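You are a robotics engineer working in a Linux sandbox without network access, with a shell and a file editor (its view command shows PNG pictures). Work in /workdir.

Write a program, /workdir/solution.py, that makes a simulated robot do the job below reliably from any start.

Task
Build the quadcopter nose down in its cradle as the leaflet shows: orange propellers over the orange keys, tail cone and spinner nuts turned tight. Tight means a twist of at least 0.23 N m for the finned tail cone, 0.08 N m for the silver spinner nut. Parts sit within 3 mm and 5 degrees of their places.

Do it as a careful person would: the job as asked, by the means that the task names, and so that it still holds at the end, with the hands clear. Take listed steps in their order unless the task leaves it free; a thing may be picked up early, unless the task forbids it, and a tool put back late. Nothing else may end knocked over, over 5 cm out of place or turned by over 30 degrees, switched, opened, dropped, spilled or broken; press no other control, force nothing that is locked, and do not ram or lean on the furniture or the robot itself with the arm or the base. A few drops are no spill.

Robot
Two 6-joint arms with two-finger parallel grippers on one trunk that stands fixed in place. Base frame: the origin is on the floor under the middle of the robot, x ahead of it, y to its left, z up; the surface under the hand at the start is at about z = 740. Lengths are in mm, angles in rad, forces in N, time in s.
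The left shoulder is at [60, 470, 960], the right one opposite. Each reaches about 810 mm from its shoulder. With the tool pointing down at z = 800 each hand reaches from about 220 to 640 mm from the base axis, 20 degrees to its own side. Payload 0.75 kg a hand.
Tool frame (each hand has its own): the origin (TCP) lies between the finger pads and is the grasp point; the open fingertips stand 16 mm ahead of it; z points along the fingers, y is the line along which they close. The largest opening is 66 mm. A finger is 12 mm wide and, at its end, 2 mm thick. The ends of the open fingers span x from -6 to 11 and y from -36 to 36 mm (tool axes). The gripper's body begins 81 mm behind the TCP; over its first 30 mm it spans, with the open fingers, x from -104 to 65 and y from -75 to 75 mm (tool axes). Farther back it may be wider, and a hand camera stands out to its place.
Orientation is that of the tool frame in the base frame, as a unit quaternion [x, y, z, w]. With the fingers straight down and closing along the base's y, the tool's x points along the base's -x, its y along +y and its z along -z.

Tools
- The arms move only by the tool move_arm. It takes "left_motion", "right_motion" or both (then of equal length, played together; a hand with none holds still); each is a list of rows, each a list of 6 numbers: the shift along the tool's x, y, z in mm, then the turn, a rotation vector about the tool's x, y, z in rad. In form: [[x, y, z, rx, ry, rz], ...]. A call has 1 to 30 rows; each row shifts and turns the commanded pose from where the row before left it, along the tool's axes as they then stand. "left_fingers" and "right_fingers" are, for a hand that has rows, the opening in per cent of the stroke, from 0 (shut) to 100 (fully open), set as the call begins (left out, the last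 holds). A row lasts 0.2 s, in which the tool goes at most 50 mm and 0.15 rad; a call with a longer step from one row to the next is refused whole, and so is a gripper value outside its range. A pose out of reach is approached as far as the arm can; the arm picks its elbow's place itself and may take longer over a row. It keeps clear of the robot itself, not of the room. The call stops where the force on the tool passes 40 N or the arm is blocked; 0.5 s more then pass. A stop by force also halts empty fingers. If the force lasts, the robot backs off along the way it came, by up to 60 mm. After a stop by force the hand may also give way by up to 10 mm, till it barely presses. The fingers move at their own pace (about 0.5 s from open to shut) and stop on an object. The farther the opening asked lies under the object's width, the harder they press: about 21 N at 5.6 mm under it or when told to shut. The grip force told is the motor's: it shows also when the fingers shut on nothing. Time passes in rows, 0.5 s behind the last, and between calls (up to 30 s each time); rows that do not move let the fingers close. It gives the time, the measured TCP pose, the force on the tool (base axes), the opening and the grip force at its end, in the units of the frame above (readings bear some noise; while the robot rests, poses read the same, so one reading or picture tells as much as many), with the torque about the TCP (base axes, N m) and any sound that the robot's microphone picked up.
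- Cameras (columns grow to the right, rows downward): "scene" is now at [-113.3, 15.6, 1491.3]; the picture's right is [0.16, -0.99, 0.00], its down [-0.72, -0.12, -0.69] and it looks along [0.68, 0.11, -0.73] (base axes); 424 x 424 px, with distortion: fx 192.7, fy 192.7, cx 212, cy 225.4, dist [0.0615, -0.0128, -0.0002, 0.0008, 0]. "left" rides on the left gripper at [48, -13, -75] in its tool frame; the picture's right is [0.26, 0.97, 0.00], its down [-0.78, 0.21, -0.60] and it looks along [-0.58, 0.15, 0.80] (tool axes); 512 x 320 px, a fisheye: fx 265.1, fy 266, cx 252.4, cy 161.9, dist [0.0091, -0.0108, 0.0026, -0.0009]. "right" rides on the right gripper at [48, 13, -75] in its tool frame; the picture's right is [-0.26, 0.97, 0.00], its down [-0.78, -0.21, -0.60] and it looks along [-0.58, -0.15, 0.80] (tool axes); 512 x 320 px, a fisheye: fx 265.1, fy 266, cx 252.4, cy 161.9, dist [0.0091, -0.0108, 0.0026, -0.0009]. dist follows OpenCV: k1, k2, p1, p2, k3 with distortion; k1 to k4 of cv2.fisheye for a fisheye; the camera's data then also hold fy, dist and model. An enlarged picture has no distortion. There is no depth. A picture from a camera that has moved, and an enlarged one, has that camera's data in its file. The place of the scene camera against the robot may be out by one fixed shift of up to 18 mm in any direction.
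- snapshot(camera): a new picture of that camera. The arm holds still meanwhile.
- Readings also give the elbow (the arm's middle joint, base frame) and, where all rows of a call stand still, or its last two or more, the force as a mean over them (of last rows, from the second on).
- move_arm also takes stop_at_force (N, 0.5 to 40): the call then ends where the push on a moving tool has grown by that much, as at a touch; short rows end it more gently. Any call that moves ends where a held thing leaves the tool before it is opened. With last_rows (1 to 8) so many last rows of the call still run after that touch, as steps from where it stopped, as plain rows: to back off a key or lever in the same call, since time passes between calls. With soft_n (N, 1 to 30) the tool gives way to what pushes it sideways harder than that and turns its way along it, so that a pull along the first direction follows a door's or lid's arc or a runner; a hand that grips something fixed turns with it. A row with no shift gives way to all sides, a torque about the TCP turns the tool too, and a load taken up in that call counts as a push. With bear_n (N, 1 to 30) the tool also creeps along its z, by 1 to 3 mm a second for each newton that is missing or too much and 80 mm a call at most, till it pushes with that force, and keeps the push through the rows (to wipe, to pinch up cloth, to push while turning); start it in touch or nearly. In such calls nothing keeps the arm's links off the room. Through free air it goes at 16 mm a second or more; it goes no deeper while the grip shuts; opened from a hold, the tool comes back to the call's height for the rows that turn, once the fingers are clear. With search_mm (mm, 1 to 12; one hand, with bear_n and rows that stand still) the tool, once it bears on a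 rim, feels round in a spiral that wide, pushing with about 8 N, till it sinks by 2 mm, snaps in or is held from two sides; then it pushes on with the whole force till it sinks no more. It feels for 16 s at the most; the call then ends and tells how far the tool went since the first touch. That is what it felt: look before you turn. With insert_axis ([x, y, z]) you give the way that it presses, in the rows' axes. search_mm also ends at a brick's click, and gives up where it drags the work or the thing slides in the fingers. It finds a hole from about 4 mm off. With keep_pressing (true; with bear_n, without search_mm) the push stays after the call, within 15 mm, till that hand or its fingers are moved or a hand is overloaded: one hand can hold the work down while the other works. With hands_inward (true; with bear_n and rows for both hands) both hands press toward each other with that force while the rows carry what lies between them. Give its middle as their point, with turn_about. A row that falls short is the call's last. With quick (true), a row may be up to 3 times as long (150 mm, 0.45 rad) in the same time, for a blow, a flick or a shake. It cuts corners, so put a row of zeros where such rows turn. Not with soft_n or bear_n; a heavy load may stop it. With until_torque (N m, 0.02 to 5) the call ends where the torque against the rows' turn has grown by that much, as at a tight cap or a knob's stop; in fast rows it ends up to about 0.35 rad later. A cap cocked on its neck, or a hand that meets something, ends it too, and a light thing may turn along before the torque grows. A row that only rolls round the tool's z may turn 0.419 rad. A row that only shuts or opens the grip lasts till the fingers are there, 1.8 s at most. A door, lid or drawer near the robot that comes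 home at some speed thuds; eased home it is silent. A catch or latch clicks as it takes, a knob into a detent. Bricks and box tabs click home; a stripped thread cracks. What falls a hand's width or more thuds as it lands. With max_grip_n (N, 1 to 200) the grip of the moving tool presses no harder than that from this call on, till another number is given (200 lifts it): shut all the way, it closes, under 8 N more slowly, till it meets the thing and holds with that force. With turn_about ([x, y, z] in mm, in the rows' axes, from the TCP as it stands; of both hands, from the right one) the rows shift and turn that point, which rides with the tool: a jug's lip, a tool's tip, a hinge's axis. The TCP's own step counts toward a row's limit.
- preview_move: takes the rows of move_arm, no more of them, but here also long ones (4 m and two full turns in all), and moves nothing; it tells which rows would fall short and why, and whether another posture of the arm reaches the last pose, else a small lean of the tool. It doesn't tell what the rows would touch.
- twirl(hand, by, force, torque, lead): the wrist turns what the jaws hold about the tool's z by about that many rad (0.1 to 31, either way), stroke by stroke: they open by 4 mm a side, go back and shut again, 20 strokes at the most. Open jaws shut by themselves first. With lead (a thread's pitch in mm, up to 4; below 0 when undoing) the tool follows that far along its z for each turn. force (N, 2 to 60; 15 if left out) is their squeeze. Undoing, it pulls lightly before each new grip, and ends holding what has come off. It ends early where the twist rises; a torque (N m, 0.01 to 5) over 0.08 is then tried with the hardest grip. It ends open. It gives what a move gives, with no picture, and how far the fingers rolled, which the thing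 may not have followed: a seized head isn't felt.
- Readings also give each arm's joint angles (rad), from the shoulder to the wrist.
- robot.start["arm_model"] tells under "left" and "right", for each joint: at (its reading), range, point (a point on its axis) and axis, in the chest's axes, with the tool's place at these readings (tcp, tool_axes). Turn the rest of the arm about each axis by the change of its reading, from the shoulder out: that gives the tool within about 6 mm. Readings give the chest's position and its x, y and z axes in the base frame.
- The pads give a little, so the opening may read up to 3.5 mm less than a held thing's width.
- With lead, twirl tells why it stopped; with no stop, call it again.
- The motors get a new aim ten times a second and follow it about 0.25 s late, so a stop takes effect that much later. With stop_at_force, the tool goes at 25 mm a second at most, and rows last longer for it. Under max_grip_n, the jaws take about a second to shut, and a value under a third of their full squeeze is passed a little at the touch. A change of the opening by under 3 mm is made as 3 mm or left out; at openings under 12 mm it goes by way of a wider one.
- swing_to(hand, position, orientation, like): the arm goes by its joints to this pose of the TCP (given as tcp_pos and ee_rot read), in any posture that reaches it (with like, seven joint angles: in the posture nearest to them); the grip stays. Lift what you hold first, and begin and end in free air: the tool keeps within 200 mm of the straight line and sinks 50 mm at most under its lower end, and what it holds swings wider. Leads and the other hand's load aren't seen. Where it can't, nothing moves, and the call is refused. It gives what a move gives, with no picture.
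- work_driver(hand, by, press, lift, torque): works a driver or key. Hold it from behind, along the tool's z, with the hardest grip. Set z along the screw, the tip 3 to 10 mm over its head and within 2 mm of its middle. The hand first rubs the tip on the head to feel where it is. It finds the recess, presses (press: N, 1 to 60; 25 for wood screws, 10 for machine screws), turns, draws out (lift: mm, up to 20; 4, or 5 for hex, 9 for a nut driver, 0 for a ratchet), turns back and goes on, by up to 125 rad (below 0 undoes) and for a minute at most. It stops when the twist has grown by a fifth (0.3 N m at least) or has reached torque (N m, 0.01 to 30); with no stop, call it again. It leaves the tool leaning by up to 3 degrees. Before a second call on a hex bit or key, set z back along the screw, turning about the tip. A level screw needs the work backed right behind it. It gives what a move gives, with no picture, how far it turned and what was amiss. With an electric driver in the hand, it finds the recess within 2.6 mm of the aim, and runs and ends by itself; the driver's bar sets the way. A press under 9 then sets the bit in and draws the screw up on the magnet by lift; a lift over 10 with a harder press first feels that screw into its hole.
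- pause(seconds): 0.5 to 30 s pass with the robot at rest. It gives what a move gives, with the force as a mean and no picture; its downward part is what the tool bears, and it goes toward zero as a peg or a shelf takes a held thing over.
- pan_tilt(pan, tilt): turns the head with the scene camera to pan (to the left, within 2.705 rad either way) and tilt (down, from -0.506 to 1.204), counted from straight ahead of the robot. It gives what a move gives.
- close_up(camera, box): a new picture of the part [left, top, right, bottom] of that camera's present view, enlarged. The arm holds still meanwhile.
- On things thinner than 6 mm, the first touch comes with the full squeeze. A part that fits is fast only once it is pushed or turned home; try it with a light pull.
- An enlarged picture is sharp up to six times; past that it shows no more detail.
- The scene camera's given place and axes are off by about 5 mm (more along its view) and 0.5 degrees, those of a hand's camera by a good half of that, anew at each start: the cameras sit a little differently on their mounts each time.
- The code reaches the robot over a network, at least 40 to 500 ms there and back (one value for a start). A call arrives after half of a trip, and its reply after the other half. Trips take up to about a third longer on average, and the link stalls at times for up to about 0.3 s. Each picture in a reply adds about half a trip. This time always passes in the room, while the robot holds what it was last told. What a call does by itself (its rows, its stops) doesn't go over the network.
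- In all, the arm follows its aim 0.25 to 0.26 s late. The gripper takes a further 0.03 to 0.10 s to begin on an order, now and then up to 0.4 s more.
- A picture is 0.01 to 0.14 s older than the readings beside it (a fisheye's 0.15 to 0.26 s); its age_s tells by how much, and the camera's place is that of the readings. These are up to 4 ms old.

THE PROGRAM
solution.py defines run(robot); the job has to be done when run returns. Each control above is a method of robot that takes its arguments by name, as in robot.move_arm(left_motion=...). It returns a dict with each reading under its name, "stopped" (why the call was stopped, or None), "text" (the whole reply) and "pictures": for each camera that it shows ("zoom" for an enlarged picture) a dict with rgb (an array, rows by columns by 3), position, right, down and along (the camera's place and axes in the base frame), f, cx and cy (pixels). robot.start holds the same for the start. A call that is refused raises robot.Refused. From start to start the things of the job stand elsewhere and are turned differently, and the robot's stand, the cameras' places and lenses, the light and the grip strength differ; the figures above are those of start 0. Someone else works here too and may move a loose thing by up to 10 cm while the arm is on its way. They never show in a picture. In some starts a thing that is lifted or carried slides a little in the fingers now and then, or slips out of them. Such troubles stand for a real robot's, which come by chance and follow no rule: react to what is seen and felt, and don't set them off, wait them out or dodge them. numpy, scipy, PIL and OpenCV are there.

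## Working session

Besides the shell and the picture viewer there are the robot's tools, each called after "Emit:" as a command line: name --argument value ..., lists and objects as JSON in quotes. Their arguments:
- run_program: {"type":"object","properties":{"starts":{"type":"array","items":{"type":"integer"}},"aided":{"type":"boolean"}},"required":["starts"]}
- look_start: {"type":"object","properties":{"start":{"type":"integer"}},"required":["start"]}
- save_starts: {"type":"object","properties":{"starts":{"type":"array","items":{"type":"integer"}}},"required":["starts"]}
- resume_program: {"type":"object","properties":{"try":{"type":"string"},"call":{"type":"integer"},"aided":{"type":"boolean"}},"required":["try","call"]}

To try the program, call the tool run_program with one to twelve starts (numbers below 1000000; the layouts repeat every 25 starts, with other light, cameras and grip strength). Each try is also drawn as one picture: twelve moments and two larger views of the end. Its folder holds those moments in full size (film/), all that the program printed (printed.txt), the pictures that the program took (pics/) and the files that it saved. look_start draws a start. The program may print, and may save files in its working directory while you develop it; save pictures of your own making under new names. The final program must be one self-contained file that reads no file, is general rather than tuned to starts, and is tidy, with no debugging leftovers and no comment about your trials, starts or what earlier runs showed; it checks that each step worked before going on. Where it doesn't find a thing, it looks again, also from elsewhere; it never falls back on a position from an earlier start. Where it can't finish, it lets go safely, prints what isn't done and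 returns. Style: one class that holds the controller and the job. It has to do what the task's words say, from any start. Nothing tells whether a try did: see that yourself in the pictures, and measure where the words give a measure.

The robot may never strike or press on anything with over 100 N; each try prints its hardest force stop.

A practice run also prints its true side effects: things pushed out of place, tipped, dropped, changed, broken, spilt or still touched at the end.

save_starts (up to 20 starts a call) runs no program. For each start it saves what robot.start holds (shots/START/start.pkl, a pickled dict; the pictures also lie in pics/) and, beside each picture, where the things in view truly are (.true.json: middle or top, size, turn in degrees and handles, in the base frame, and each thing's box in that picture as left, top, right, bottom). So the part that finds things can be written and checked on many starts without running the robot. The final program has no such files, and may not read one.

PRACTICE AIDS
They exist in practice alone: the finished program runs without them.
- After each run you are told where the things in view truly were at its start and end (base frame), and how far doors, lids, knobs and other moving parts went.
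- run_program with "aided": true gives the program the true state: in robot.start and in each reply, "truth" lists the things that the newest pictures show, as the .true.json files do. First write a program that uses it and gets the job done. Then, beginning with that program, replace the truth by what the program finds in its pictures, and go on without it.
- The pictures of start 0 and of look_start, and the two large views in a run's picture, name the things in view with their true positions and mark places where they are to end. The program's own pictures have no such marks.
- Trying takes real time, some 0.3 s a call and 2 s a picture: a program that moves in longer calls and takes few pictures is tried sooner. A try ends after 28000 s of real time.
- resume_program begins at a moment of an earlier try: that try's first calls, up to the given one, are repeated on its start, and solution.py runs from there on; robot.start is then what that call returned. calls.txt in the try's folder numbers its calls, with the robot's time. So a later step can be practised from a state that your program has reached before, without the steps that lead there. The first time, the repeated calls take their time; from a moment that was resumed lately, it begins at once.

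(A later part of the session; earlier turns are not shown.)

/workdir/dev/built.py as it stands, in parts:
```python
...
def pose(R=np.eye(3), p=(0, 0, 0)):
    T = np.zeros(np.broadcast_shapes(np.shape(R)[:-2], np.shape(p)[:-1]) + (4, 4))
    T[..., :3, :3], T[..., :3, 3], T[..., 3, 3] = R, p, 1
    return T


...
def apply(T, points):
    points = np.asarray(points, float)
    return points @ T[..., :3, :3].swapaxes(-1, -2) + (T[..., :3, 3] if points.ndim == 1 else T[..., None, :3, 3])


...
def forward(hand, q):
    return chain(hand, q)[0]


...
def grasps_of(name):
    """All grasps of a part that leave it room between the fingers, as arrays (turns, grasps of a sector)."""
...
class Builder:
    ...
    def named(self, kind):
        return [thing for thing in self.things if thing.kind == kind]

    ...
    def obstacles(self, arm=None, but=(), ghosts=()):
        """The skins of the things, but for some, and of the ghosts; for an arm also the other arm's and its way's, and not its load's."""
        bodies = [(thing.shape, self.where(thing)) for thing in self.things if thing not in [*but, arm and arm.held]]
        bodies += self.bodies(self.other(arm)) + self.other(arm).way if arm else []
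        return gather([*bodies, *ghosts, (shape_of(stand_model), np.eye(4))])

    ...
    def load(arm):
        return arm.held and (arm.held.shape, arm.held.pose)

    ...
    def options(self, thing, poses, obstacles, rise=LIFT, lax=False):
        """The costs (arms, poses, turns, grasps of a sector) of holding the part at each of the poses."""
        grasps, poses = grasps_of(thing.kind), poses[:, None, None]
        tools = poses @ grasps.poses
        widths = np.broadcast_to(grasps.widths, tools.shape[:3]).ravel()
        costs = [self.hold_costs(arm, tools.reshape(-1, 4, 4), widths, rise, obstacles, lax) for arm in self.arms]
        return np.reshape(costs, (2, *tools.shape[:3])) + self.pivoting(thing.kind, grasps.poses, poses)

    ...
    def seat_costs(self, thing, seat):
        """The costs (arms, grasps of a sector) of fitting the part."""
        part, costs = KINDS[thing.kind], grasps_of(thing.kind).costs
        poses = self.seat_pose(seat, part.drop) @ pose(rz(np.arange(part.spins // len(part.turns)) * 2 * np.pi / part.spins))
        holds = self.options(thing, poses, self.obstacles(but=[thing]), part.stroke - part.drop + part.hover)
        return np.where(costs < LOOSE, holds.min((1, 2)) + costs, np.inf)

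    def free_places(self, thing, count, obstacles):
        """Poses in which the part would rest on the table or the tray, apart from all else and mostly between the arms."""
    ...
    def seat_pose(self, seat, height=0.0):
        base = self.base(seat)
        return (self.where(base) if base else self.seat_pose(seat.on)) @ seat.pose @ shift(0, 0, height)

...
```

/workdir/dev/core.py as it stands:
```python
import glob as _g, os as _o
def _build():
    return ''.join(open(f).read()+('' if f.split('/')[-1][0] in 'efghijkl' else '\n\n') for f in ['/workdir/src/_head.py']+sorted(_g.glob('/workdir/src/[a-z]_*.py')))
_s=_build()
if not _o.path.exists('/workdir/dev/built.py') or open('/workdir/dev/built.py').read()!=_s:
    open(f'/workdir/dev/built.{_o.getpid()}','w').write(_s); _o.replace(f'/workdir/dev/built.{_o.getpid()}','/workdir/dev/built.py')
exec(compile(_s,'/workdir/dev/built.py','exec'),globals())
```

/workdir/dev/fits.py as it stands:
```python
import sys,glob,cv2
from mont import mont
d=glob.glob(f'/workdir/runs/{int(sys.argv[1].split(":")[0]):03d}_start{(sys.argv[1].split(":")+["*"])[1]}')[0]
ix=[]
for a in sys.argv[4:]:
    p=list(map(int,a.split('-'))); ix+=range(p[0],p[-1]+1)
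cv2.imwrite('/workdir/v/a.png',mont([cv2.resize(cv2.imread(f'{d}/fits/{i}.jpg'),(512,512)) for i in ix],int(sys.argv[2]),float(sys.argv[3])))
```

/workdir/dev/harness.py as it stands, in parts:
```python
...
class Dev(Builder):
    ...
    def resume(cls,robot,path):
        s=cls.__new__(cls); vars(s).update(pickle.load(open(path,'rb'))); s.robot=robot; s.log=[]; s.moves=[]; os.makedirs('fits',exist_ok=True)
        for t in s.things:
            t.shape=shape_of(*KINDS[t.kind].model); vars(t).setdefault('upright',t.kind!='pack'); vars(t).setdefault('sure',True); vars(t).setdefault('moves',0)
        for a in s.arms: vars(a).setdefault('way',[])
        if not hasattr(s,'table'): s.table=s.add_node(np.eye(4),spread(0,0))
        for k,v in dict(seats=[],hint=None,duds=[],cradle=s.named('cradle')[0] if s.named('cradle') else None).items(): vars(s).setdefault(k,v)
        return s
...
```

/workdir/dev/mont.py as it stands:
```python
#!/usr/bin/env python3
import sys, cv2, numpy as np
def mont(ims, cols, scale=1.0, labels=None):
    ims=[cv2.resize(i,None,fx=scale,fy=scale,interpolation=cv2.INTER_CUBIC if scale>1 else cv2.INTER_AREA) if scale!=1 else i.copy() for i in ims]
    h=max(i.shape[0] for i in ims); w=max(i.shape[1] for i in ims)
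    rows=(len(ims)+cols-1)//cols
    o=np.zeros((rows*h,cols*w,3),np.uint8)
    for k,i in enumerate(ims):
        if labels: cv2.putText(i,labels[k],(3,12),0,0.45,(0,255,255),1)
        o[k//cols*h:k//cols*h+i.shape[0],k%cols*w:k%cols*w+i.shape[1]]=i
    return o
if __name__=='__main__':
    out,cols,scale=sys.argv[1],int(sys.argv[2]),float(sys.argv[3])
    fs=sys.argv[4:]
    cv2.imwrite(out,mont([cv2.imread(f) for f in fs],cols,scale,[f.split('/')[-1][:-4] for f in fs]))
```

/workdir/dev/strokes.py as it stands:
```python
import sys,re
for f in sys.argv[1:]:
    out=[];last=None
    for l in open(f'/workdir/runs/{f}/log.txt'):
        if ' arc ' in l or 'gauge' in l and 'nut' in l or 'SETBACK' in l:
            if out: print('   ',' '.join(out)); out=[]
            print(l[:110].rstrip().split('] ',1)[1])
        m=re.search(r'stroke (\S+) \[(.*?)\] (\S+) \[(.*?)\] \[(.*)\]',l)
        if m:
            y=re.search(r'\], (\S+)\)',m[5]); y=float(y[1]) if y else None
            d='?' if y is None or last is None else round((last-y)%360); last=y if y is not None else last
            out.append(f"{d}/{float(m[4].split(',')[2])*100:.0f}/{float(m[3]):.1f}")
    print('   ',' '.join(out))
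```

```bash
cd /workdir; awk '/SEAT .* propeller/{f=1} f' runs/045_start13/log.txt | grep -v "lower left\|  fit " | cut -c1-170 | head -48; grep -B8 "missed the wing" runs/045_start13/log.txt | cut -c1-170
```

```text
[1111s cpu130 c807] SEAT 11 white propeller [650.32  44.01 940.58]
[1114s cpu132 c809] pick_for white propeller [ inf 0.17] [1.95  inf] [  inf 17.01]
[1123s cpu132 c815] grip white propeller width 13.7 11.1 [-0.7   0.02  0.67  0.2   0.02  0.04]
[1125s cpu132 c817] fetch right inf False
[1125s cpu132 c817]   swap inf relay 17.21213808867233
[1142s cpu133 c828] pick_for white propeller [ inf 0.74] [1.95  inf] [  inf 17.55]
[1148s cpu133 c834] grip white propeller width 13.7 11.1 [-1.9  -0.21  0.1   0.19  0.   -0.09]
[1150s cpu133 c836] fetch right inf False
[1150s cpu133 c836]   swap inf relay 17.056596376124876
[1164s cpu133 c847] pick_for white propeller [ inf 0.59] [1.95  inf] [ inf 17.4]
[1172s cpu134 c853] grip white propeller width 13.7 11.1 [-0.46  0.14  0.81  0.17  0.18 -0.11]
[1174s cpu134 c855] fetch right inf False
[1174s cpu134 c855]   swap inf relay 17.18861424030849
[1186s cpu134 c866] pick_for white propeller [ inf 0.71] [1.95  inf] [  inf 17.52]
[1193s cpu135 c872] grip white propeller width 13.7 11.1 [ 0.24  0.16  0.86  0.   -0.01 -0.01]
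[1195s cpu135 c874] fetch right inf False
[1195s cpu135 c874]   swap inf relay 17.30561462500775
[1208s cpu135 c885] pick_for white propeller [ inf 0.73] [1.95  inf] [  inf 17.54]
[1220s cpu135 c893] grip white propeller width 13.7 11.1 [ 0.41 -0.77 -0.43 -0.04  0.1   0.01]
[1222s cpu136 c895] fetch right inf False
[1222s cpu136 c895]   swap inf relay 16.88032067487635
[1241s cpu136 c906] pick_for white propeller [ inf 0.83] [1.95  inf] [  inf 17.64]
[1251s cpu136 c913] grip white propeller width 13.7 11.1 [ 0.56 -0.94  0.    0.45  0.18 -0.1 ]
[1253s cpu136 c915] fetch right inf False
[1253s cpu137 c915]   swap inf relay 16.95889468269064
[1266s cpu137 c926] pick_for white propeller [ inf 0.74] [1.95  inf] [  inf 17.55]
[1275s cpu137 c932] grip white propeller width 13.7 11.1 [-0.35  0.23  0.38 -0.02 -0.14 -0.08]
[1276s cpu137 c934] fetch right inf False
[1276s cpu137 c934]   swap inf relay 17.092506824716274
[1290s cpu138 c945] pick_for white propeller [ inf 0.83] [1.95  inf] [  inf 17.64]
[1304s cpu138 c953] grip white propeller width 13.7 11.1 [ 0.61  0.15  0.56 -0.03  0.24  0.07]
[1305s cpu138 c955] fetch right inf False
[1305s cpu138 c955]   swap inf relay 17.227359182164513
[1322s cpu139 c965] SETBACK RuntimeError('no way is found to hold the white propeller for its seat') fetch:2083 < fit:2221 < install:2506 < install:79 < advance:2584
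[1322s cpu139 c965] CHECKPOINT t2 505 MB
[1329s cpu139 c975] SEAT 11 white propeller [650.47  44.28 940.32]
[1336s cpu140 c977] pick_for white propeller [ inf 0.25] [1.95  inf] [  inf 16.87]
[1347s cpu140 c984] grip white propeller width 13.7 11.1 [ 0.86 -0.68 -0.47  0.32  0.17  0.02]
[1349s cpu141 c986] fetch right inf False
[1349s cpu141 c986]   swap inf relay 16.535968127698503
[1362s cpu141 c997] pick_for white propeller [inf 0.7] [1.95  inf] [  inf 17.14]
[1372s cpu141 c1006] grip white propeller width 13.7 11.1 [ 0.27 -0.81 -0.46  0.41  0.27 -0.1 ]
[1374s cpu142 c1008] fetch right inf False
[1374s cpu142 c1008]   swap inf relay 16.485136996549336
[1386s cpu142 c1019] pick_for white propeller [ inf 0.76] [1.95  inf] [ inf 17.2]
[1397s cpu142 c1025] grip white propeller width 13.7 11.1 [-1.1   0.1   1.1   0.03 -0.   -0.01]
[1399s cpu142 c1027] fetch right inf False
[1399s cpu142 c1027]   swap inf relay 16.93634364922629
[627s cpu88 c437] gauge True wing [-1.11  1.08  0.87] rot [ 0.02  0.93 -0.48]
[627s cpu88 c437] CHECKPOINT s4 499 MB
[627s cpu88 c437] SEAT 4 wing [439.93  46.84 927.15]
[632s cpu89 c439]   fit 214 left wing q0.71 n400 d0.6/-1.7 r0.2
[632s cpu90 c439] pick_for wing [2.15  inf] [1.22 1.77] [11.27   inf]
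[635s cpu90 c441]   fit 215 left wing q0.68 n400 d0.3/-1.3 r0.2
[637s cpu90 c443]   fit 216 left wing q0.67 n400 d0.3/0.1 r0.2
[641s cpu90 c445] grip wing width 32.0 0.0 [-5.33  0.25 -1.68 -0.09 -0.69 -0.17]
[642s cpu90 c446] SETBACK RuntimeError('the fingers missed the wing') grip:1925 < pick:1989 < pick_for:2049 < fetch:2069 < fit:2221 < install:2506 < install:79 < advance:
```

```bash
cd /workdir; export OPENBLAS_NUM_THREADS=1; cat > dev/t28.py <<'EOF'
from harness import *
b=Dev.resume(None,'/workdir/runs/045_start13/ck_t2.pkl')
for a in b.arms:
    print(a.hand,a.held and a.held.kind,np.degrees(a.errors[:6]))
for seat in [s for s in b.seats if not s.done and b.seat_pose(s)[0,3]>600]:
    th=[t for t in b.named(seat.kind) if not t.fitted][0]
    g=grasps_of(th.kind); f=b.seat_costs(th,seat)
    tilt=np.degrees(np.arccos(-g.poses[0,:,2,2]))*np.sign(g.poses[0,:,2,0])
    z=apply(g.poses[0],(PAD_X,0,13))[:,2]
    print(seat.kind,b.seat_pose(seat)[:3,3])
    ob=b.obstacles(but=[th]); pl=b.free_places(th,100,ob); h=b.options(th,pl,ob).min(2).min(1); hl=b.options(th,pl,ob,lax=True).min(2).min(1)
    part=KINDS[th.kind]
    poses = b.seat_pose(seat, part.drop) @ pose(rz(np.arange(part.spins // len(part.turns)) * 2 * np.pi / part.spins))
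    fl = b.options(th, poses, ob, part.stroke - part.drop + part.hover,True).min((1,2))
    for i in np.argsort(tilt+z*1e-3):
        if np.isfinite(fl[:,i]).any() or np.isfinite(hl[:,i]).any(): print(f'  tilt {tilt[i]:6.1f} z {z[i]:.1f} final',f[:,i],'lax',fl[:,i],'table',h[:,i],hl[:,i])
EOF
cd dev; python3 t28.py 2>&1 | cut -c1-130 | awk '!/tilt +-?(0|7|15|22)\.[05] /'; grep -n "def propeller_model" -A16 ../src/c_parts.py | cut -c1-170;  grep -n "def nut_model" -A8 ../src/c_parts.py | cut -c1-170; grep -n "def fingers_shape" -B12 -A6 ../src/*.py | cut -c1-170
```

```text
left None [-0.99 -0.41  0.35  3.53 -1.66 -0.56]
right None [-1.99 -0.3   0.17  4.03  1.39 -0.68]
white propeller [650.47  44.27 940.32]
  tilt  -75.0 z 3.4 final [1.95  inf] lax [1.95  inf] table [inf inf] [inf inf]
  tilt  -75.0 z 6.0 final [2.55  inf] lax [1.35  inf] table [inf inf] [inf inf]
  tilt  -67.5 z 3.4 final [2.6 inf] lax [2.6 inf] table [inf inf] [inf inf]
  tilt  -67.5 z 6.0 final [3.88  inf] lax [2.68  inf] table [inf inf] [inf inf]
  tilt  -60.0 z 6.0 final [inf inf] lax [inf inf] table [ inf 2.36] [ inf 2.36]
  tilt  -52.5 z 6.0 final [3.95  inf] lax [2.75  inf] table [ inf 1.85] [2.02 1.85]
  tilt  -45.0 z 3.4 final [inf inf] lax [inf inf] table [inf inf] [ inf 2.36]
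  tilt  -45.0 z 6.0 final [inf inf] lax [inf inf] table [ inf 1.61] [1.88 1.61]
  tilt  -37.5 z 3.4 final [inf inf] lax [inf inf] table [inf inf] [ inf 2.15]
  tilt  -37.5 z 6.0 final [inf inf] lax [inf inf] table [1.68 1.48] [1.68 1.48]
  tilt  -30.0 z 3.4 final [inf inf] lax [inf inf] table [inf inf] [ inf 1.97]
  tilt  -30.0 z 6.0 final [inf inf] lax [inf inf] table [1.34 1.16] [1.34 1.16]
  tilt   30.0 z 3.4 final [inf inf] lax [inf inf] table [inf inf] [ inf 1.67]
  tilt   30.0 z 6.0 final [inf inf] lax [inf inf] table [1.29 1.01] [1.29 1.01]
  tilt   37.5 z 3.4 final [inf inf] lax [inf inf] table [inf inf] [ inf 1.98]
  tilt   37.5 z 6.0 final [inf inf] lax [inf inf] table [1.47 1.27] [1.47 1.27]
  tilt   45.0 z 3.4 final [2.4 inf] lax [2.4 inf] table [inf inf] [ inf 3.11]
  tilt   45.0 z 6.0 final [inf inf] lax [2.42  inf] table [ inf 1.59] [1.62 1.59]
  tilt   52.5 z 6.0 final [3.35  inf] lax [2.15  inf] table [inf inf] [inf inf]
  tilt   67.5 z 3.4 final [1.96  inf] lax [1.96  inf] table [inf inf] [inf inf]
  tilt   67.5 z 6.0 final [3.15  inf] lax [1.95  inf] table [inf inf] [inf inf]
  tilt   75.0 z 3.4 final [inf inf] lax [3.07 5.19] table [inf inf] [inf inf]
  tilt   75.0 z 6.0 final [3.04  inf] lax [1.84 4.89] table [inf inf] [inf inf]
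nut [650.62  44.37 947.12]
  tilt  -75.0 z 6.0 final [1.28  inf] lax [1.28  inf] table [inf inf] [inf inf]
  tilt  -75.0 z 8.0 final [1.78  inf] lax [1.28 3.49] table [inf inf] [inf inf]
  tilt  -67.5 z 6.0 final [1.9 inf] lax [1.9 inf] table [inf inf] [inf inf]
  tilt  -67.5 z 8.0 final [2.09  inf] lax [1.59  inf] table [inf inf] [inf inf]
  tilt  -60.0 z 6.0 final [1.36  inf] lax [1.36  inf] table [ inf 1.58] [ inf 1.58]
  tilt  -60.0 z 8.0 final [1.59  inf] lax [1.09  inf] table [2.04 1.12] [2.04 1.12]
  tilt  -52.5 z 6.0 final [1.28  inf] lax [1.28  inf] table [ inf 1.38] [2.03 1.38]
  tilt  -52.5 z 8.0 final [1.21  inf] lax [0.71  inf] table [1.33 1.01] [1.33 1.01]
  tilt  -45.0 z 6.0 final [inf inf] lax [inf inf] table [ inf 1.31] [1.88 1.31]
  tilt  -45.0 z 8.0 final [inf inf] lax [inf inf] table [1.19 0.9 ] [1.19 0.9 ]
  tilt  -37.5 z 6.0 final [inf inf] lax [inf inf] table [1.65 1.15] [1.65 1.15]
  tilt  -37.5 z 8.0 final [inf inf] lax [inf inf] table [0.99 0.78] [0.99 0.78]
  tilt  -30.0 z 6.0 final [inf inf] lax [inf inf] table [1.31 0.99] [1.31 0.99]
  tilt  -30.0 z 8.0 final [inf inf] lax [inf inf] table [0.69 0.63] [0.69 0.63]
  tilt   30.0 z 6.0 final [inf inf] lax [inf inf] table [1.26 0.78] [1.26 0.78]
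  tilt   30.0 z 8.0 final [inf inf] lax [inf inf] table [0.64 0.41] [0.64 0.41]
  tilt   37.5 z 6.0 final [inf inf] lax [inf inf] table [1.44 0.88] [1.44 0.88]
  tilt   37.5 z 8.0 final [inf inf] lax [inf inf] table [0.78 0.51] [0.78 0.51]
  tilt   45.0 z 6.0 final [2.48  inf] lax [2.48  inf] table [ inf 1.11] [1.59 1.11]
  tilt   45.0 z 8.0 final [inf inf] lax [2.57  inf] table [0.91 0.71] [0.91 0.71]
  tilt   52.5 z 6.0 final [1.09  inf] lax [1.09  inf] table [inf inf] [inf inf]
  tilt   52.5 z 8.0 final [1.5 inf] lax [ 1. inf] table [inf inf] [inf inf]
  tilt   60.0 z 6.0 final [1.87  inf] lax [1.87  inf] table [inf inf] [inf inf]
  tilt   60.0 z 8.0 final [2.2 inf] lax [1.7 inf] table [inf inf] [inf inf]
  tilt   67.5 z 6.0 final [2.02  inf] lax [2.02  inf] table [inf inf] [inf inf]
  tilt   67.5 z 8.0 final [2.6 inf] lax [2.1 inf] table [inf inf] [inf inf]
  tilt   75.0 z 6.0 final [1.29  inf] lax [1.29 4.9 ] table [inf inf] [inf inf]
  tilt   75.0 z 8.0 final [1.78  inf] lax [1.28 4.89] table [inf inf] [inf inf]
87:def propeller_model(colour, hand, hub=6.85, top=6.16, bore=2.87, level=3.02, tip=38.1, half0=2.39, half1=4.34,
88-                    half2=6.59, half3=6.44, half4=5.33, half5=3.83, half6=1.44, rise0=1.4, rise1=1.88, rise2=2.36,
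89-                    rise3=1.95, rise4=1.22, rise5=0.68, rise6=0.12, root_thick=0.91, tip_thick=0.38, sweep0=0.01,
90-                    sweep1=0.25, sweep2=0.12, sweep3=-0.07, sweep4=-0.44, sweep5=-0.83, sweep6=-1.16):
91-    edge = np.c_[(6, 11, 17, 23.5, 30, 35, tip), (half0, half1, half2, half3, half4, half5, half6),
92-                 (rise0, rise1, rise2, rise3, rise4, rise5, rise6), (sweep0, sweep1, sweep2, sweep3, sweep4, sweep5, sweep6)]
93-    sections = [[(r, hand * (sweep + half * np.cos(a)), level + rise * (np.cos(a) + sweep / half) + thick * np.sin(a))
94-                 for a in EVERY_WAY[::3]]
95-                for (r, half, rise, sweep), thick in zip(edge, np.linspace(root_thick, tip_thick, len(edge)))]
96-    blade = [solid(a + b, colour, 150) for a, b in zip(sections, sections[1:])]
97-    return [solid(lathe([(hub, 0), (hub, top)], 24), colour)] + round_about(blade, 2), [outline(circle(bore, top, 16), Z)]
98-
99-
100-def nut_model(grip=8.03, grip_top=9.16, r1=7.58, r2=7.3, r3=5.39, r4=2.34, top=18.0):
101-    return [solid(lathe([(grip, 0), (grip, grip_top)]), "steel"),
102-            solid(lathe([(r1, grip_top), (r2, 11.5), (r3, 14.7), (r4, 17), (0.6, top)]), "steel", 50)], []
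103-
100:def nut_model(grip=8.03, grip_top=9.16, r1=7.58, r2=7.3, r3=5.39, r4=2.34, top=18.0):
101-    return [solid(lathe([(grip, 0), (grip, grip_top)]), "steel"),
102-            solid(lathe([(r1, grip_top), (r2, 11.5), (r3, 14.7), (r4, 17), (0.6, top)]), "steel", 50)], []
103-
104-
105-def tray_model():
106-    return [solid(box(*TRAY[:2], (0, TRAY[2])), "tray")], []
107-
108-
../src/c_parts.py-165-
../src/c_parts.py-166-
../src/c_parts.py-167-def link_model(length, radius):
../src/c_parts.py-168-    return [solid(lathe([(radius, -radius), (radius, length)], 8), "black", drawn=False)], []
../src/c_parts.py-169-
../src/c_parts.py-170-
../src/c_parts.py-171-@functools.cache
../src/c_parts.py-172-def shape_of(model, *details):
../src/c_parts.py-173-    return make_shape(*model(*details))
../src/c_parts.py-174-
../src/c_parts.py-175-
../src/c_parts.py-176-@functools.cache
../src/c_parts.py:177:def fingers_shape(opening):
../src/c_parts.py-178-    fingers = finger_model()[0]
../src/c_parts.py-179-    return make_shape([solid((s.points + Y * opening / 2) * (1, side, 1), s.colour, drawn=s.drawn)
../src/c_parts.py-180-                       for s in fingers for side in (1, -1)])
```

```bash
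cd /workdir; python3 dev/strokes.py 045_start3 045_start2 | cut -c1-600; grep -n "" runs/045_start3/log.txt | awk -F: '/SEAT .* nut/{f=1} f' | grep -B14 "missed the nut" | head -32 | cut -c1-170
```

```text
gauge True nut [-0.06  0.09  5.6 ] rot [  0.41   0.26 -26.01]
arc right [ 0.74  0.   -0.67] [82.5 57.5 70. ] 23.581426402787287
    ?/3/14.6 22/1/14.4 28/9/14.2 25/6/14.8 26/5/14.1 26/-1/14.8 25/1/14.1 26/5/14.8 18/2/14.1 27/4/14.8 19/4/14.1 26/4/14.8 19/5/14.1 27/3/14.8 18/3/14.1 26/1/14.8 19/7/14.1 25/6/14.8 19/8/14.1 28/5/14.6 18/6/14.1 27/0/14.8 18/3/14.1 25/3/14.8 19/-4/14.1 26/2/14.8 19/4/14.1 27/6/14.8 18/4/14.1 27/4/14.8 18/3/14.1 26/4/14.8 18/2/14.1 27/8/14.8 19/5/14.1 27/3/14.8 18/3/14.1 27/7/14.8 19/5/14.1 25/7/14.8 20/6/14.1 26/0/14.8 16/8/0.0
SETBACK RuntimeError('the fingers missed the nut') twist_nut:2406 < screw_nut:2417 < inst
gauge True nut [ 0.09 -0.16  3.57] rot [-0.35  0.08 -0.31]
arc right [ 0.74  0.   -0.67] [87.5 57.5 72.5] 1073.581426402787
    44/3/14.1 30/5/14.8 29/1/14.6 30/6/14.1 31/4/14.8 29/3/14.6
SETBACK RuntimeError('the right arm does not reach') swing:2284 < twist_nut:2403 < screw_
gauge True nut [0.12 0.12 2.87] rot [-0.4   0.04 -0.19]
arc left [ 0.91  0.   -0.41] [312.5 290.  290. ] 1253.5814264027867
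    21/4/13.9 22/1/14.6 23/4/13.9 21/1/14.8 24/7/13.9 22/4/14.8 23/9/13.9 23/0/14.8 22/5/13.9 22/3/14.8 22/2/13.9 23/4/14.8 23/3/13.9 23/-2/14.4 22/-1/13.9 7/1/0.0
SETBACK RuntimeError('the fingers missed the nut') twist_nut:2406 < screw_nut:2417 < inst
gauge True nut [0.03 0.22 1.34] rot [-0.57  1.02 -0.19]
arc right [ 0.74  0.   -0.67] [82.5 60.  72.5] 1591.0814264027858
    16/7/14.8 27/6/14.1 24/3/14.8 23/6/14.1 24/5/14.8 23/7/14.1 23/6/14.8 23/5/14.1 23/5/14.8 22/-1/14.1 25/1/14.8 20/4/14.1 24/-1/14.8 21/3/14.1 24/3/14.8 21/7/14.1 23/6/14.8 21/5/14.1 30/2/14.6 17/5/14.1 26/4/14.8
SETBACK RuntimeError('the right arm does not reach') swing:2284 < twist_nut:2403 < screw_
gauge True nut [-0.07 -0.06  0.82] rot [-0.21  0.14 -0.24]
arc left [ 0.91  0.   -0.41] [315.  292.5 292.5] 2063.5814264027845
    21/2/14.6 26/5/13.9 20/1/14.8
SETBACK RuntimeError('the motor is not seen under the nut') twist_nut:2400 < screw_nut:24
gauge True nut [0.14 0.26 0.87] rot [-0.03 -0.08  0.2 ]
arc left [ 0.91  0.   -0.41] [315.  290.  292.5] 2131.081426402784
    29/5/13.9 23/6/14.8
SETBACK RuntimeError('the motor is not seen under the nut') twist_nut:2400 < screw_nut:24
    
SETBACK RuntimeError('the nut is not where it was') pick_for:2030 < fetch:2069 < fit:2221
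gauge True nut [ 0.33 -0.13  4.91] rot [  0.06  -0.81 -41.07]
arc left [ 0.5   0.   -0.87] [212.5 137.5 175. ] 39.46623015377976
    ?/8/14.0 79/7/14.4 74/7/14.9 71/6/14.1 75/9/14.7 74/8/14.8 74/6/14.0 75/12/14.8 73/4/14.7 75/8/14.0 76/9/14.8 72/7/14.6 76/5/14.1 75/6/14.8 67/0/14.1 75/7/14.6 75/8/14.9 73/5/14.0 76/7/14.6 75/3/14.9 74/4/14.0 77/7/14.5 72/6/14.9 72/6/14.0
SETBACK RuntimeError('the motor is not seen under the nut') twist_nut:2400 < screw_nut:24
gauge True nut [-0.04 -0.26  1.51] rot [0.52 0.14 0.38]
arc left [ 0.5   0.   -0.87] [215. 135. 175.] 1839.4662301537799
    80/3/14.8 80/7/14.9 71/9/14.0 35/6/14.4 36/7/14.9 25/6/14.4 22/24/14.8 1/23/14.8 359/26/14.9
SETBACK RuntimeError('the left arm does not reach') swing:2284 < twist_nut:2403 < screw_n
gauge True nut [-0.08  0.23 -0.21] rot [ 0.29  0.1  -0.06]
arc left [ 0.5   0.   -0.87] [217.5 135.  175. ] 2280.3211369774735
    3/21/14.7 356/23/14.9 3/23/14.7 358/22/14.8 0/22/14.7 359/19/14.9
SETBACK RuntimeError('the left arm does not reach') swing:2284 < twist_nut:2395 < screw_n
gauge True nut [-0.34  0.22  0.67] rot [ 0.43  0.44 -0.15]
arc left [-0.67  0.   -0.74] [350.  302.5 302.5] 2486.58594322457
    6/15/14.9 0/13/14.8 359/15/14.8 1/17/14.8 359/15/14.9 1/14/14.9 0/18/14.9
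gauge True nut [0.09 0.02 0.61] rot [ 0.32  0.12 -0.  ]
gauge True nut [0.02 0.05 5.01] rot [ -0.16  -0.42 -43.19]
arc right [ 0.74  0.   -0.67] [437.5 317.5 375. ] 41.285063714143625
    175/7/14.0 120/8/14.7 118/4/14.7 120/6/14.0 119/9/14.8 117/8/14.5 122/5/14.0 120/7/14.8 111/7/14.1 120/6/14.6 119/4/14.9 119/8/14.0 119/7/14.7 117/9/14.7 120/8/14.0 121/6/14.8 108/6/14.0 39/6/14.0 36/6/14.5 22/0/14.5 19/20/14.8 0/23/14.9 0/21/14.8 0/20/14.8 358/19/14.6
gauge True nut [-0.04  0.02  0.56] rot [ 0.3  -0.26 -0.14]
gauge True nut [-0.43 -0.11  4.47] rot [ -0.13   0.21 -41.27]
arc left [ 0.  0. -1.] [285.  127.5 285. ] 38.00034897982142
    211/4/14.8 161/4/14.1 158/4/14.9 158/7/14.0 159/8/14.9 158/5/14.0 157/6/14.9 158/4/14.0 159/4/14.9 158/6/14.0 160/7/14.9 155/6/14.0 145/4/14.6 34/9/14.0 35/24/14.4 7/15/14.0 3/9/14.0 1/8/13.9 359/14/13.9 0/16/14.0 1/14/14.0 359/15/14.0 1/10/14.0 359/13/14.0
gauge True nut [-0.15 -0.22  0.26] rot [-0.65  0.32  0.05]
gauge True nut [-0.21 -0.1   4.72] rot [ -0.67   0.21 -34.49]
arc left [ 0.  0. -1.] [257.5 100.  257.5] 39.83004771553635
    70/5/14.0 157/8/14.9 157/3/14.0 152/3/14.8 157/5/14.4 144/3/14.0 151/5/14.8 161/2/14.1 152/1/14.8 158/6/14.4 143/5/14.0 153/4/14.9 137/6/14.9 27/4/14.1 33/7/14.5 34/5/14.9 24/4/14.2 27/21/14.7 0/22/14.7 0/23/14.7 0/19/14.7 0/25/14.7
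gauge True nut [-0.44 -0.21  0.6 ] rot [-0.43  0.21  0.04]
    
751:[1483s cpu164 c1086]    stroke 1262 [-0.49 -1.71 -0.04] 14.8 [-0.02, 0.12, 0.03] [([596.0, 0.0, 959.0], -145.0)]
752:[1486s cpu164 c1088]   fit 520 right wing q0.60 n208 d0.5/0.2 r0.4
753:[1486s cpu164 c1089]   fit 521 right nut q0.64 n117 d2.3/-3.1 r0.7
754:[1489s cpu164 c1090]    stroke 1237 [ 0.77 -1.44  1.4 ] 14.1 [0.08, 0.15, 0.03] [([595.0, 0.0, 960.0], -163.0)]
755:[1496s cpu164 c1094]    stroke 1212 [-1.66 -1.7   0.05] 14.8 [0.05, 0.1, 0.07] [([596.0, 1.0, 959.0], 170.0)]
756:[1502s cpu164 c1097]    stroke 1187 [-0.74 -2.07  0.28] 14.1 [0.12, 0.05, 0.05] [([596.0, 0.0, 959.0], 151.0)]
757:[1504s cpu165 c1099]   fit 522 right wing q0.57 n204 d0.2/-0.0 r0.3
758:[1504s cpu165 c1100]   fit 523 right nut q0.63 n118 d2.0/-2.6 r0.4
759:[1508s cpu165 c1101]    stroke 1162 [-2.56 -1.96 -0.96] 14.8 [0.01, 0.05, 0.07] [([597.0, 0.0, 959.0], 126.0)]
760:[1512s cpu165 c1103]    stroke 1137 [-2.57 -2.83 -0.61] 14.1 [0.05, 0.06, 0.06] [([597.0, 0.0, 958.0], 106.0)]
761:[1517s cpu165 c1105]    stroke 1112 [-1.67 -2.26  0.3 ] 14.8 [0.06, 0.06, 0.0] [([597.0, 0.0, 959.0], 80.0)]
762:[1520s cpu165 c1107]   fit 524 right wing q0.57 n201 d0.1/-0.1 r0.2
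763:[1520s cpu165 c1108]   fit 525 right nut q0.63 n118 d2.0/-2.4 r0.4
764:[1526s cpu165 c1112]    stroke 1086 [-12.08  -6.84  -6.7 ] 0.0 [-0.02, -0.07, 0.08] [([596.0, -8.0, 959.0], 64.0)]
765:[1526s cpu165 c1112] SETBACK RuntimeError('the fingers missed the nut') twist_nut:2406 < screw_nut:2417 < install:2507 < install:79 < advance:2584
--
817:[1660s cpu171 c1196]    stroke 726 [-0.38  0.86 -1.75] 13.9 [-0.03, 0.03, 0.05] [([595.0, 1.0, 959.0], 30.0)]
818:[1662s cpu171 c1198]   fit 554 left wing q0.49 n242 d0.2/-0.2 r0.3
819:[1662s cpu171 c1199]   fit 555 left nut q0.66 n102 d0.4/0.1 r1.6
820:[1665s cpu171 c1200]    stroke 704 [-0.32  1.1  -1.32] 14.8 [-0.07, -0.04, 0.03] [([595.0, 2.0, 959.0], 8.0)]
821:[1670s cpu171 c1202]    stroke 681 [-0.98  0.81 -2.01] 13.9 [-0.06, 0.05, 0.02] [([595.0, 1.0, 959.0], -14.0)]
822:[1675s cpu171 c1204]    stroke 659 [-0.88  1.16 -1.87] 14.8 [-0.03, -0.03, 0.04] [([595.0, 2.0, 959.0], -37.0)]
823:[1677s cpu171 c1206]   fit 556 left wing q0.48 n241 d0.9/-0.8 r0.5
824:[1677s cpu171 c1207]   fit 557 left nut q0.65 n103 d1.0/1.9 r1.9
825:[1682s cpu171 c1210]    stroke 636 [-1.19  1.46 -1.86] 13.9 [-0.08, 0.02, 0.03] [([596.0, 2.0, 958.0], -60.0)]
826:[1686s cpu171 c1212]    stroke 614 [-1.66  1.06 -1.8 ] 14.4 [-0.06, 0.02, -0.02] [([595.0, 1.0, 958.0], -83.0)]
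827:[1692s cpu171 c1215]    stroke 591 [-0.73  1.71 -1.32] 13.9 [-0.06, -0.06, -0.01] [([596.0, 1.0, 958.0], -105.0)]
828:[1694s cpu171 c1217]   fit 558 left wing q0.47 n259 d0.7/1.0 r1.3
829:[1694s cpu171 c1218]   fit 559 left nut q0.58 n107 d0.3/-0.5 r0.7
830:[1697s cpu171 c1219]    stroke 569 [ 0.36  2.76 -2.89] 0.0 [-0.04, -0.01, 0.01] [([598.0, -6.0, 957.0], -112.0)]
831:[1697s cpu171 c1219] SETBACK RuntimeError('the fingers missed the nut') twist_nut:2406 < screw_nut:2417 < install:2507 < install:79 < advance:2584
```

```bash
cd /workdir; export OPENBLAS_NUM_THREADS=1; (cd dev; python3 fits.py 45:3 4 0.6 520 521 524 525 556 557 558 559); grep -n "LOWEST\|HIGHEST" src/a_geometry.py; grep -B6 "does not reach" runs/045_start[23]/log.txt | cut -c1-190 | cut -d: -f2- | sed 's/runs.045_start..log.txt//' | head -36
```

```text
115:LOWEST = np.array([-1.3, -1.2, 0.32, -2.9, 0.2, -2.93])     # joint limits, with the wrist always bent one way
116:HIGHEST = np.array([2.0, 1.19, 2.95, 2.9, 2.1, 2.93])
-[1658s cpu149 c1197]    stroke -52 [-4.02  1.63 -5.34] 14.8 [-0.02, -0.07, 0.23] [([596.0, 100.0, 956.0], -37.0)]
-[1661s cpu149 c1199]   fit 563 left wing q0.69 n212 d1.2/0.4 r1.0
-[1661s cpu149 c1200]   fit 564 left nut q0.70 n123 d0.4/-0.2 r1.5
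-[1665s cpu149 c1202]    stroke -86 [-10.8    7.08 -18.74] 14.9 [-0.07, -0.15, 0.26] [([597.0, 103.0, 956.0], -36.0)]
-[1668s cpu149 c1204]   fit 565 left wing q0.49 n216 d4.7/1.1 r1.8
-[1668s cpu149 c1205]   fit 566 left nut q0.31 n123 d2.5/-1.1 r1.1
[1669s cpu149 c1206] SETBACK RuntimeError('the left arm does not reach') swing:2284 < twist_nut:2403 < screw_nut:2417 < install:2507 < install:79 < advance:2584
--
-[1727s cpu152 c1245]   fit 584 left wing q0.69 n210 d0.9/-0.4 r0.6
-[1727s cpu152 c1246]   fit 585 left nut q0.73 n121 d0.7/-0.2 r1.4
-[1730s cpu152 c1247]    stroke -258 [-11.5    6.81 -19.02] 14.7 [-0.11, -0.19, 0.22] [([598.0, 102.0, 955.0], -36.0)]
-[1733s cpu153 c1249]   fit 586 left wing q0.68 n203 d2.9/0.7 r0.9
-[1733s cpu153 c1250]   fit 587 left nut q0.73 n123 d3.0/-0.3 r1.7
-[1738s cpu153 c1253]    stroke -292 [-2.53  4.35 -7.68] 14.9 [-0.05, -0.07, 0.19] [([597.0, 105.0, 956.0], -35.0)]
[1738s cpu153 c1253] SETBACK RuntimeError('the left arm does not reach') swing:2284 < twist_nut:2395 < screw_nut:2417 < install:2507 < install:79 < advance:2584
--
-[1571s cpu168 c1141]   fit 538 right nut q0.66 n116 d1.3/-1.9 r0.6
-[1575s cpu168 c1142]    stroke 996 [-1.69 -1.33  0.06] 14.1 [-0.05, 0.17, 0.06] [([597.0, -1.0, 958.0], -69.0)]
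-[1583s cpu168 c1147]    stroke 966 [-3.03 -0.37 -0.82] 14.8 [0.06, 0.15, 0.04] [([597.0, 1.0, 958.0], -100.0)]
-[1588s cpu168 c1149]    stroke 936 [-1.88 -0.46 -0.09] 14.6 [0.0, 0.14, 0.03] [([597.0, 0.0, 958.0], -129.0)]
-[1590s cpu168 c1151]   fit 539 right wing q0.66 n206 d0.9/1.8 r1.1
-[1590s cpu168 c1152]   fit 540 right nut q0.61 n116 d1.0/-0.8 r0.6
[1594s cpu168 c1155] SETBACK RuntimeError('the right arm does not reach') swing:2284 < twist_nut:2403 < screw_nut:2417 < install:2507 < install:79 < advance:2584
--
-[1807s cpu175 c1286]   fit 580 right nut q0.65 n117 d0.3/1.7 r0.4
-[1812s cpu175 c1289]    stroke 164 [-2.64 -0.19  0.18] 14.6 [0.01, 0.11, 0.02] [([600.0, 1.0, 954.0], 171.0)]
-[1817s cpu175 c1291]    stroke 141 [-1.41  0.1   0.65] 14.1 [-0.04, 0.08, 0.05] [([600.0, 2.0, 954.0], 154.0)]
-[1821s cpu175 c1293]    stroke 119 [-1.57  0.1   0.3 ] 14.8 [-0.04, 0.11, 0.04] [([600.0, 2.0, 954.0], 128.0)]
-[1823s cpu175 c1295]   fit 581 right wing q0.61 n205 d1.1/1.5 r1.5
-[1823s cpu175 c1296]   fit 582 right nut q0.67 n113 d0.7/-0.2 r0.6
[1827s cpu175 c1299] SETBACK RuntimeError('the right arm does not reach') swing:2284 < twist_nut:2403 < screw_nut:2417 < install:2507 < install:79 < advance:2584
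```

View /workdir/v/a.png

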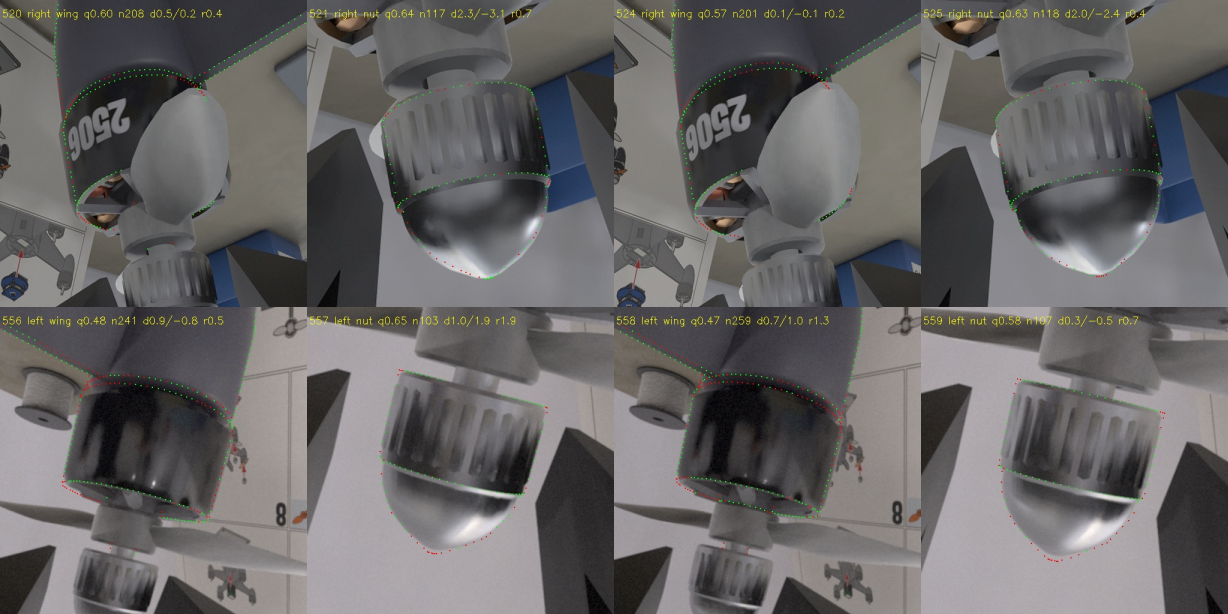

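```bash
cd /workdir; export OPENBLAS_NUM_THREADS=1; sed -n 108,170p src/a_geometry.py; cat > dev/t29.py <<'EOF'
from harness import *
np.set_printoptions(precision=3)
for run,side in (('045_start2',0),('045_start3',1)):
    M=pickle.load(open(f'/workdir/runs/{run}/moves.pkl','rb'))
    b=Dev.resume(None,f'/workdir/runs/{run}/ck_t1.pkl'); print(run,b.arms[side].errors)
    n=0
    for i,m in enumerate(M):
        e=m['q']-m['want']
        if np.abs(e).max()>0.06 and i>300:
            n+=1
            if n<7: print(i,m['hand'],m['rows'],'q0',m['q0'],'want',m['want'],'cmd',m['cmd'],'q',m['q'])
    print(n)
EOF
cd dev; python3 t29.py; grep -n -i "joint angles" -m2 ../runs/045_start2/calls.txt | cut -c1-200; sed -n 1200,1204p ../runs/045_start2/calls.txt | cut -c1-300; grep TEXT ../runs/045_start[23]/log.txt | cut -c1-250 | head
```

```text
# ---------------------------------------------------------------- the arms

HANDS = ("left", "right")
SIDE = {"left": -1, "right": 1}
OTHER = {"left": "right", "right": "left"}
UPPER_ARM, FOREARM, WRIST_TO_TCP = np.array([60.0, 0, 300]), 300.0, 199.75
LOWEST = np.array([-1.3, -1.2, 0.32, -2.9, 0.2, -2.93])     # joint limits, with the wrist always bent one way
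HIGHEST = np.array([2.0, 1.19, 2.95, 2.9, 2.1, 2.93])
STROKE = 66.0


def shoulder(hand):
    return np.array([60.0, -470.0 * SIDE[hand], 960.0])


def chain(hand, q):
    """The tool's pose, and a point on each joint's axis with its direction, for joint angles (..., 6)."""
    q, s = np.moveaxis(np.asarray(q, float), -1, 0), SIDE[hand]
    R1 = rz(s * q[0])
    R3 = R1 @ ry(q[1] + q[2] - np.pi / 2)
    R4 = R3 @ rx(s * q[3])
    R6 = R4 @ ry(q[4]) @ rx(s * q[5])
    elbow = shoulder(hand) + R1 @ ry(q[1]) @ UPPER_ARM
    wrist = elbow + R3[..., 0] * FOREARM
    base = shoulder(hand) + 0 * elbow
    return (pose(R6 @ ry(np.pi / 2), wrist + R6[..., 0] * WRIST_TO_TCP),
            np.stack([base, base, elbow, wrist, wrist, wrist], -2),
            np.stack([s * R1[..., 2], R1[..., 1], R1[..., 1], s * R3[..., 0], R4[..., 1], s * R6[..., 0]], -2))


def forward(hand, q):
    return chain(hand, q)[0]


def jacobian(hand, q, point):
    """How a point that rides with the tool shifts, and how the tool turns, with each joint (base axes)."""
    _, points, axes = chain(hand, q)
    return np.r_[np.cross(axes, point - points).T, axes.T]


def inverse(hand, T):
    """The joint angles for tool poses (..., 4, 4). Out of reach, the elbow's angle is below its limit."""
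    s, upper = SIDE[hand], np.linalg.norm(UPPER_ARM)
    w = T[..., :3, 3] - T[..., :3, 2] * WRIST_TO_TCP - shoulder(hand)
    d = np.linalg.norm(w, axis=-1)
    pan, rise = np.arctan2(w[..., 1], w[..., 0]), np.arcsin(w[..., 2] / d)
    lean = np.arctan2(UPPER_ARM[2], UPPER_ARM[0]) - rise \
        - np.arccos(np.clip((upper ** 2 + d ** 2 - FOREARM ** 2) / (2 * upper * d), -1, 1))
    dip = np.arccos(np.clip((FOREARM ** 2 + d ** 2 - upper ** 2) / (2 * FOREARM * d), -1, 1)) - rise
    M = (rz(pan) @ ry(dip)).swapaxes(-1, -2) @ T[..., :3, :3] @ ry(-np.pi / 2)
    return np.stack([s * pan, lean, dip + np.pi / 2 - lean, s * np.arctan2(M[..., 1, 0], -M[..., 2, 0]),
                     np.arccos(np.clip(M[..., 0, 0], -1, 1)), s * np.arctan2(M[..., 0, 1], M[..., 0, 2])], -1)


def weight_torques(hand, q):
    """The torque of the arm's own weight on each joint, in N m."""
    T, points, axes = chain(hand, q)
    base, elbow, wrist = points[..., 1, :], points[..., 2, :], points[..., 3, :]
    masses = ((0.8, 0.35 * base + 0.65 * elbow, 1), (0.75, 0.45 * elbow + 0.55 * wrist, 2),
              (0.85, apply(T, (-8, 0, -123)), 5))
    return sum((np.cross(p[..., None, :] - points, -Z) * axes).sum(-1) * kg * 9.81e-3 * (np.arange(6) <= last)
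               for kg, p, last in masses)
045_start2 [-0.001  0.006 -0.008 -0.021  0.034  0.01  -0.     0.     0.003  0.001]
0
045_start3 [ 0.029  0.005 -0.007 -0.064 -0.002  0.02  -0.     0.001  0.004  0.   ]
380 right 1 q0 [ 0.586  1.066  0.351  0.523  1.073 -0.666] want [ 0.585  1.051  0.351  0.52   1.08  -0.664] cmd [ 0.582  1.011  0.335  0.515  1.082 -0.652] q [ 0.586  1.061  0.29   0.507  1.114 -0.64 ]
418 right 8 q0 [ 0.688  0.814  0.816  0.104  0.677 -0.069] want [ 0.557  1.075  0.314  0.613  1.122 -0.779] cmd [ 0.556  1.059  0.296  0.614  1.12  -0.776] q [ 0.558  1.106  0.252  0.603  1.147 -0.757]
2
1200 1661.2 s close_up
1201 1662.3 s move_arm
1202 1665.0 s move_arm
1203 1667.5 s move_arm
1204 1667.8 s close_up
```

```bash
cd /workdir; export OPENBLAS_NUM_THREADS=1; cat > dev/t29.py <<'EOF'
from harness import *
np.set_printoptions(precision=3)
for run,side in (('045_start2',0),('045_start3',1)):
    M=pickle.load(open(f'/workdir/runs/{run}/moves.pkl','rb'))
    I=[i for i,m in enumerate(M) if i>300 and np.linalg.norm(forward(m['hand'],m['q'])[:3,3]-forward(m['hand'],m['want'])[:3,3])>9]
    print(run,I)
    for i in range(I[0]-5,I[0]+3):
        m=M[i]; F=lambda q:forward(m['hand'],q)[:3,3].round(1)
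        print(i,m['rows'],'want',m['want'],'q-want',m['q']-m['want'],'cmd-want',m['cmd']-m['want'],F(m['want']),F(m['q']))
EOF
cd dev; python3 t29.py
```

```text
045_start2 [406, 408, 411, 415, 420, 436, 442, 444, 448]
401 15 want [ 0.701  0.839  0.639 -0.313  1.232  0.734] q-want [ 0.001 -0.008  0.016  0.003 -0.011  0.001] cmd-want [ 0.006 -0.008 -0.022 -0.006 -0.001  0.009] [590.2  98.7 971.2] [589.   97.9 971.2]
402 16 want [ 0.479  0.899  0.535  0.42   1.315 -0.843] q-want [ 0.001  0.003 -0.012 -0.004  0.006  0.01 ] cmd-want [-0.003 -0.007 -0.024  0.005  0.001 -0.001] [594.8 103.8 972.8] [595.  103.4 974.4]
403 9 want [ 0.577  0.711  0.879  0.106  0.998 -0.151] q-want [ 0.001  0.007 -0.005 -0.003  0.006 -0.   ] cmd-want [ 0.006 -0.034 -0.005 -0.004 -0.007  0.01 ] [591.9 102.7 973.4] [591.6 102.5 969.8]
404 1 want [ 0.58   0.723  0.861  0.099  1.005 -0.158] q-want [-0.002  0.007 -0.016 -0.001  0.01   0.001] cmd-want [ 0.006 -0.007 -0.024 -0.003 -0.    -0.001] [592.9 100.6 971.9] [594.6 101.  972.9]
405 1 want [ 0.581  0.73   0.845  0.097  1.021 -0.158] q-want [-0.002  0.001 -0.002  0.003  0.001 -0.003] cmd-want [ 0.006 -0.022 -0.012 -0.003 -0.002 -0.001] [592.9 100.4 972.3] [593.5 100.9 972.2]
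406 10 want [ 0.484  1.026  0.282  0.399  1.461 -0.795] q-want [-0.008 -0.013 -0.013  0.002 -0.012  0.01 ] cmd-want [-0.002 -0.01  -0.019  0.005 -0.001  0.   ] [596.  101.  971.4] [601.6 103.9 985.3]
407 9 want [ 0.581  0.751  0.801  0.095  1.063 -0.156] q-want [-0.     0.001  0.004  0.    -0.006  0.001] cmd-want [ 0.007 -0.037 -0.003 -0.004 -0.009  0.01 ] [593.2 100.  972. ] [593.5 100.  970. ]
408 10 want [ 0.484  1.024  0.285  0.399  1.459 -0.796] q-want [-0.011 -0.027  0.005  0.007 -0.026 -0.003] cmd-want [-0.002 -0.01  -0.02   0.005 -0.001  0.   ] [595.9 100.9 971.3] [602.8 104.3 989.6]
045_start3 [322, 327, 334, 347, 348, 379, 380, 395, 396, 397, 422]
317 9 want [ 0.698  0.85   0.74   0.06   0.751 -0.029] q-want [-0.004  0.001 -0.004  0.008 -0.001 -0.007] cmd-want [ 0.005 -0.039 -0.011 -0.004 -0.002  0.009] [597.2  -8.3 968.1] [598.6  -8.9 969.4]
318 8 want [ 0.585  1.018  0.413  0.524  1.043 -0.669] q-want [-0.    -0.014  0.029  0.007 -0.016 -0.007] cmd-want [-0.004 -0.008 -0.033  0.003  0.006  0.004] [599.3  -8.9 974.1] [598.9  -9.1 974.2]
319 9 want [ 0.698  0.85   0.741  0.06   0.751 -0.029] q-want [-0.003 -0.001 -0.     0.003 -0.005  0.002] cmd-want [ 0.005 -0.039 -0.012 -0.004 -0.002  0.01 ] [597.1  -8.3 968. ] [598.8  -9.1 969.4]
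320 8 want [ 0.585  1.018  0.414  0.524  1.043 -0.669] q-want [ 0.     0.004 -0.007 -0.005  0.003  0.009] cmd-want [-0.004 -0.007 -0.035  0.002  0.007  0.005] [599.3  -8.9 974. ] [599.8  -9.  973.8]
321 9 want [ 0.698  0.85   0.741  0.06   0.751 -0.029] q-want [-0.004  0.    -0.003  0.011  0.001 -0.011] cmd-want [ 0.005 -0.039 -0.012 -0.004 -0.002  0.009] [597.1  -8.3 968. ] [598.4  -9.3 969.2]
322 8 want [ 0.585  1.018  0.414  0.524  1.042 -0.669] q-want [-0.001  0.032 -0.034  0.002  0.014  0.   ] cmd-want [-0.004 -0.007 -0.035  0.003  0.007  0.002] [599.3  -8.9 974. ] [600.3  -8.  963.9]
323 1 want [ 0.58   1.05   0.356  0.536  1.073 -0.672] q-want [ 0.001 -0.01  -0.004  0.     0.001  0.001] cmd-want [-0.004 -0.028 -0.033  0.001  0.008  0.01 ] [600.4  -8.6 973.1] [600.   -8.  981.4]
324 1 want [ 0.581  1.051  0.352  0.534  1.074 -0.67 ] q-want [-0.     0.005 -0.007 -0.003  0.011  0.006] cmd-want [-0.004 -0.012 -0.021 -0.002  0.008  0.009] [600.5  -8.5 973.7] [599.7  -9.2 971.4]
```

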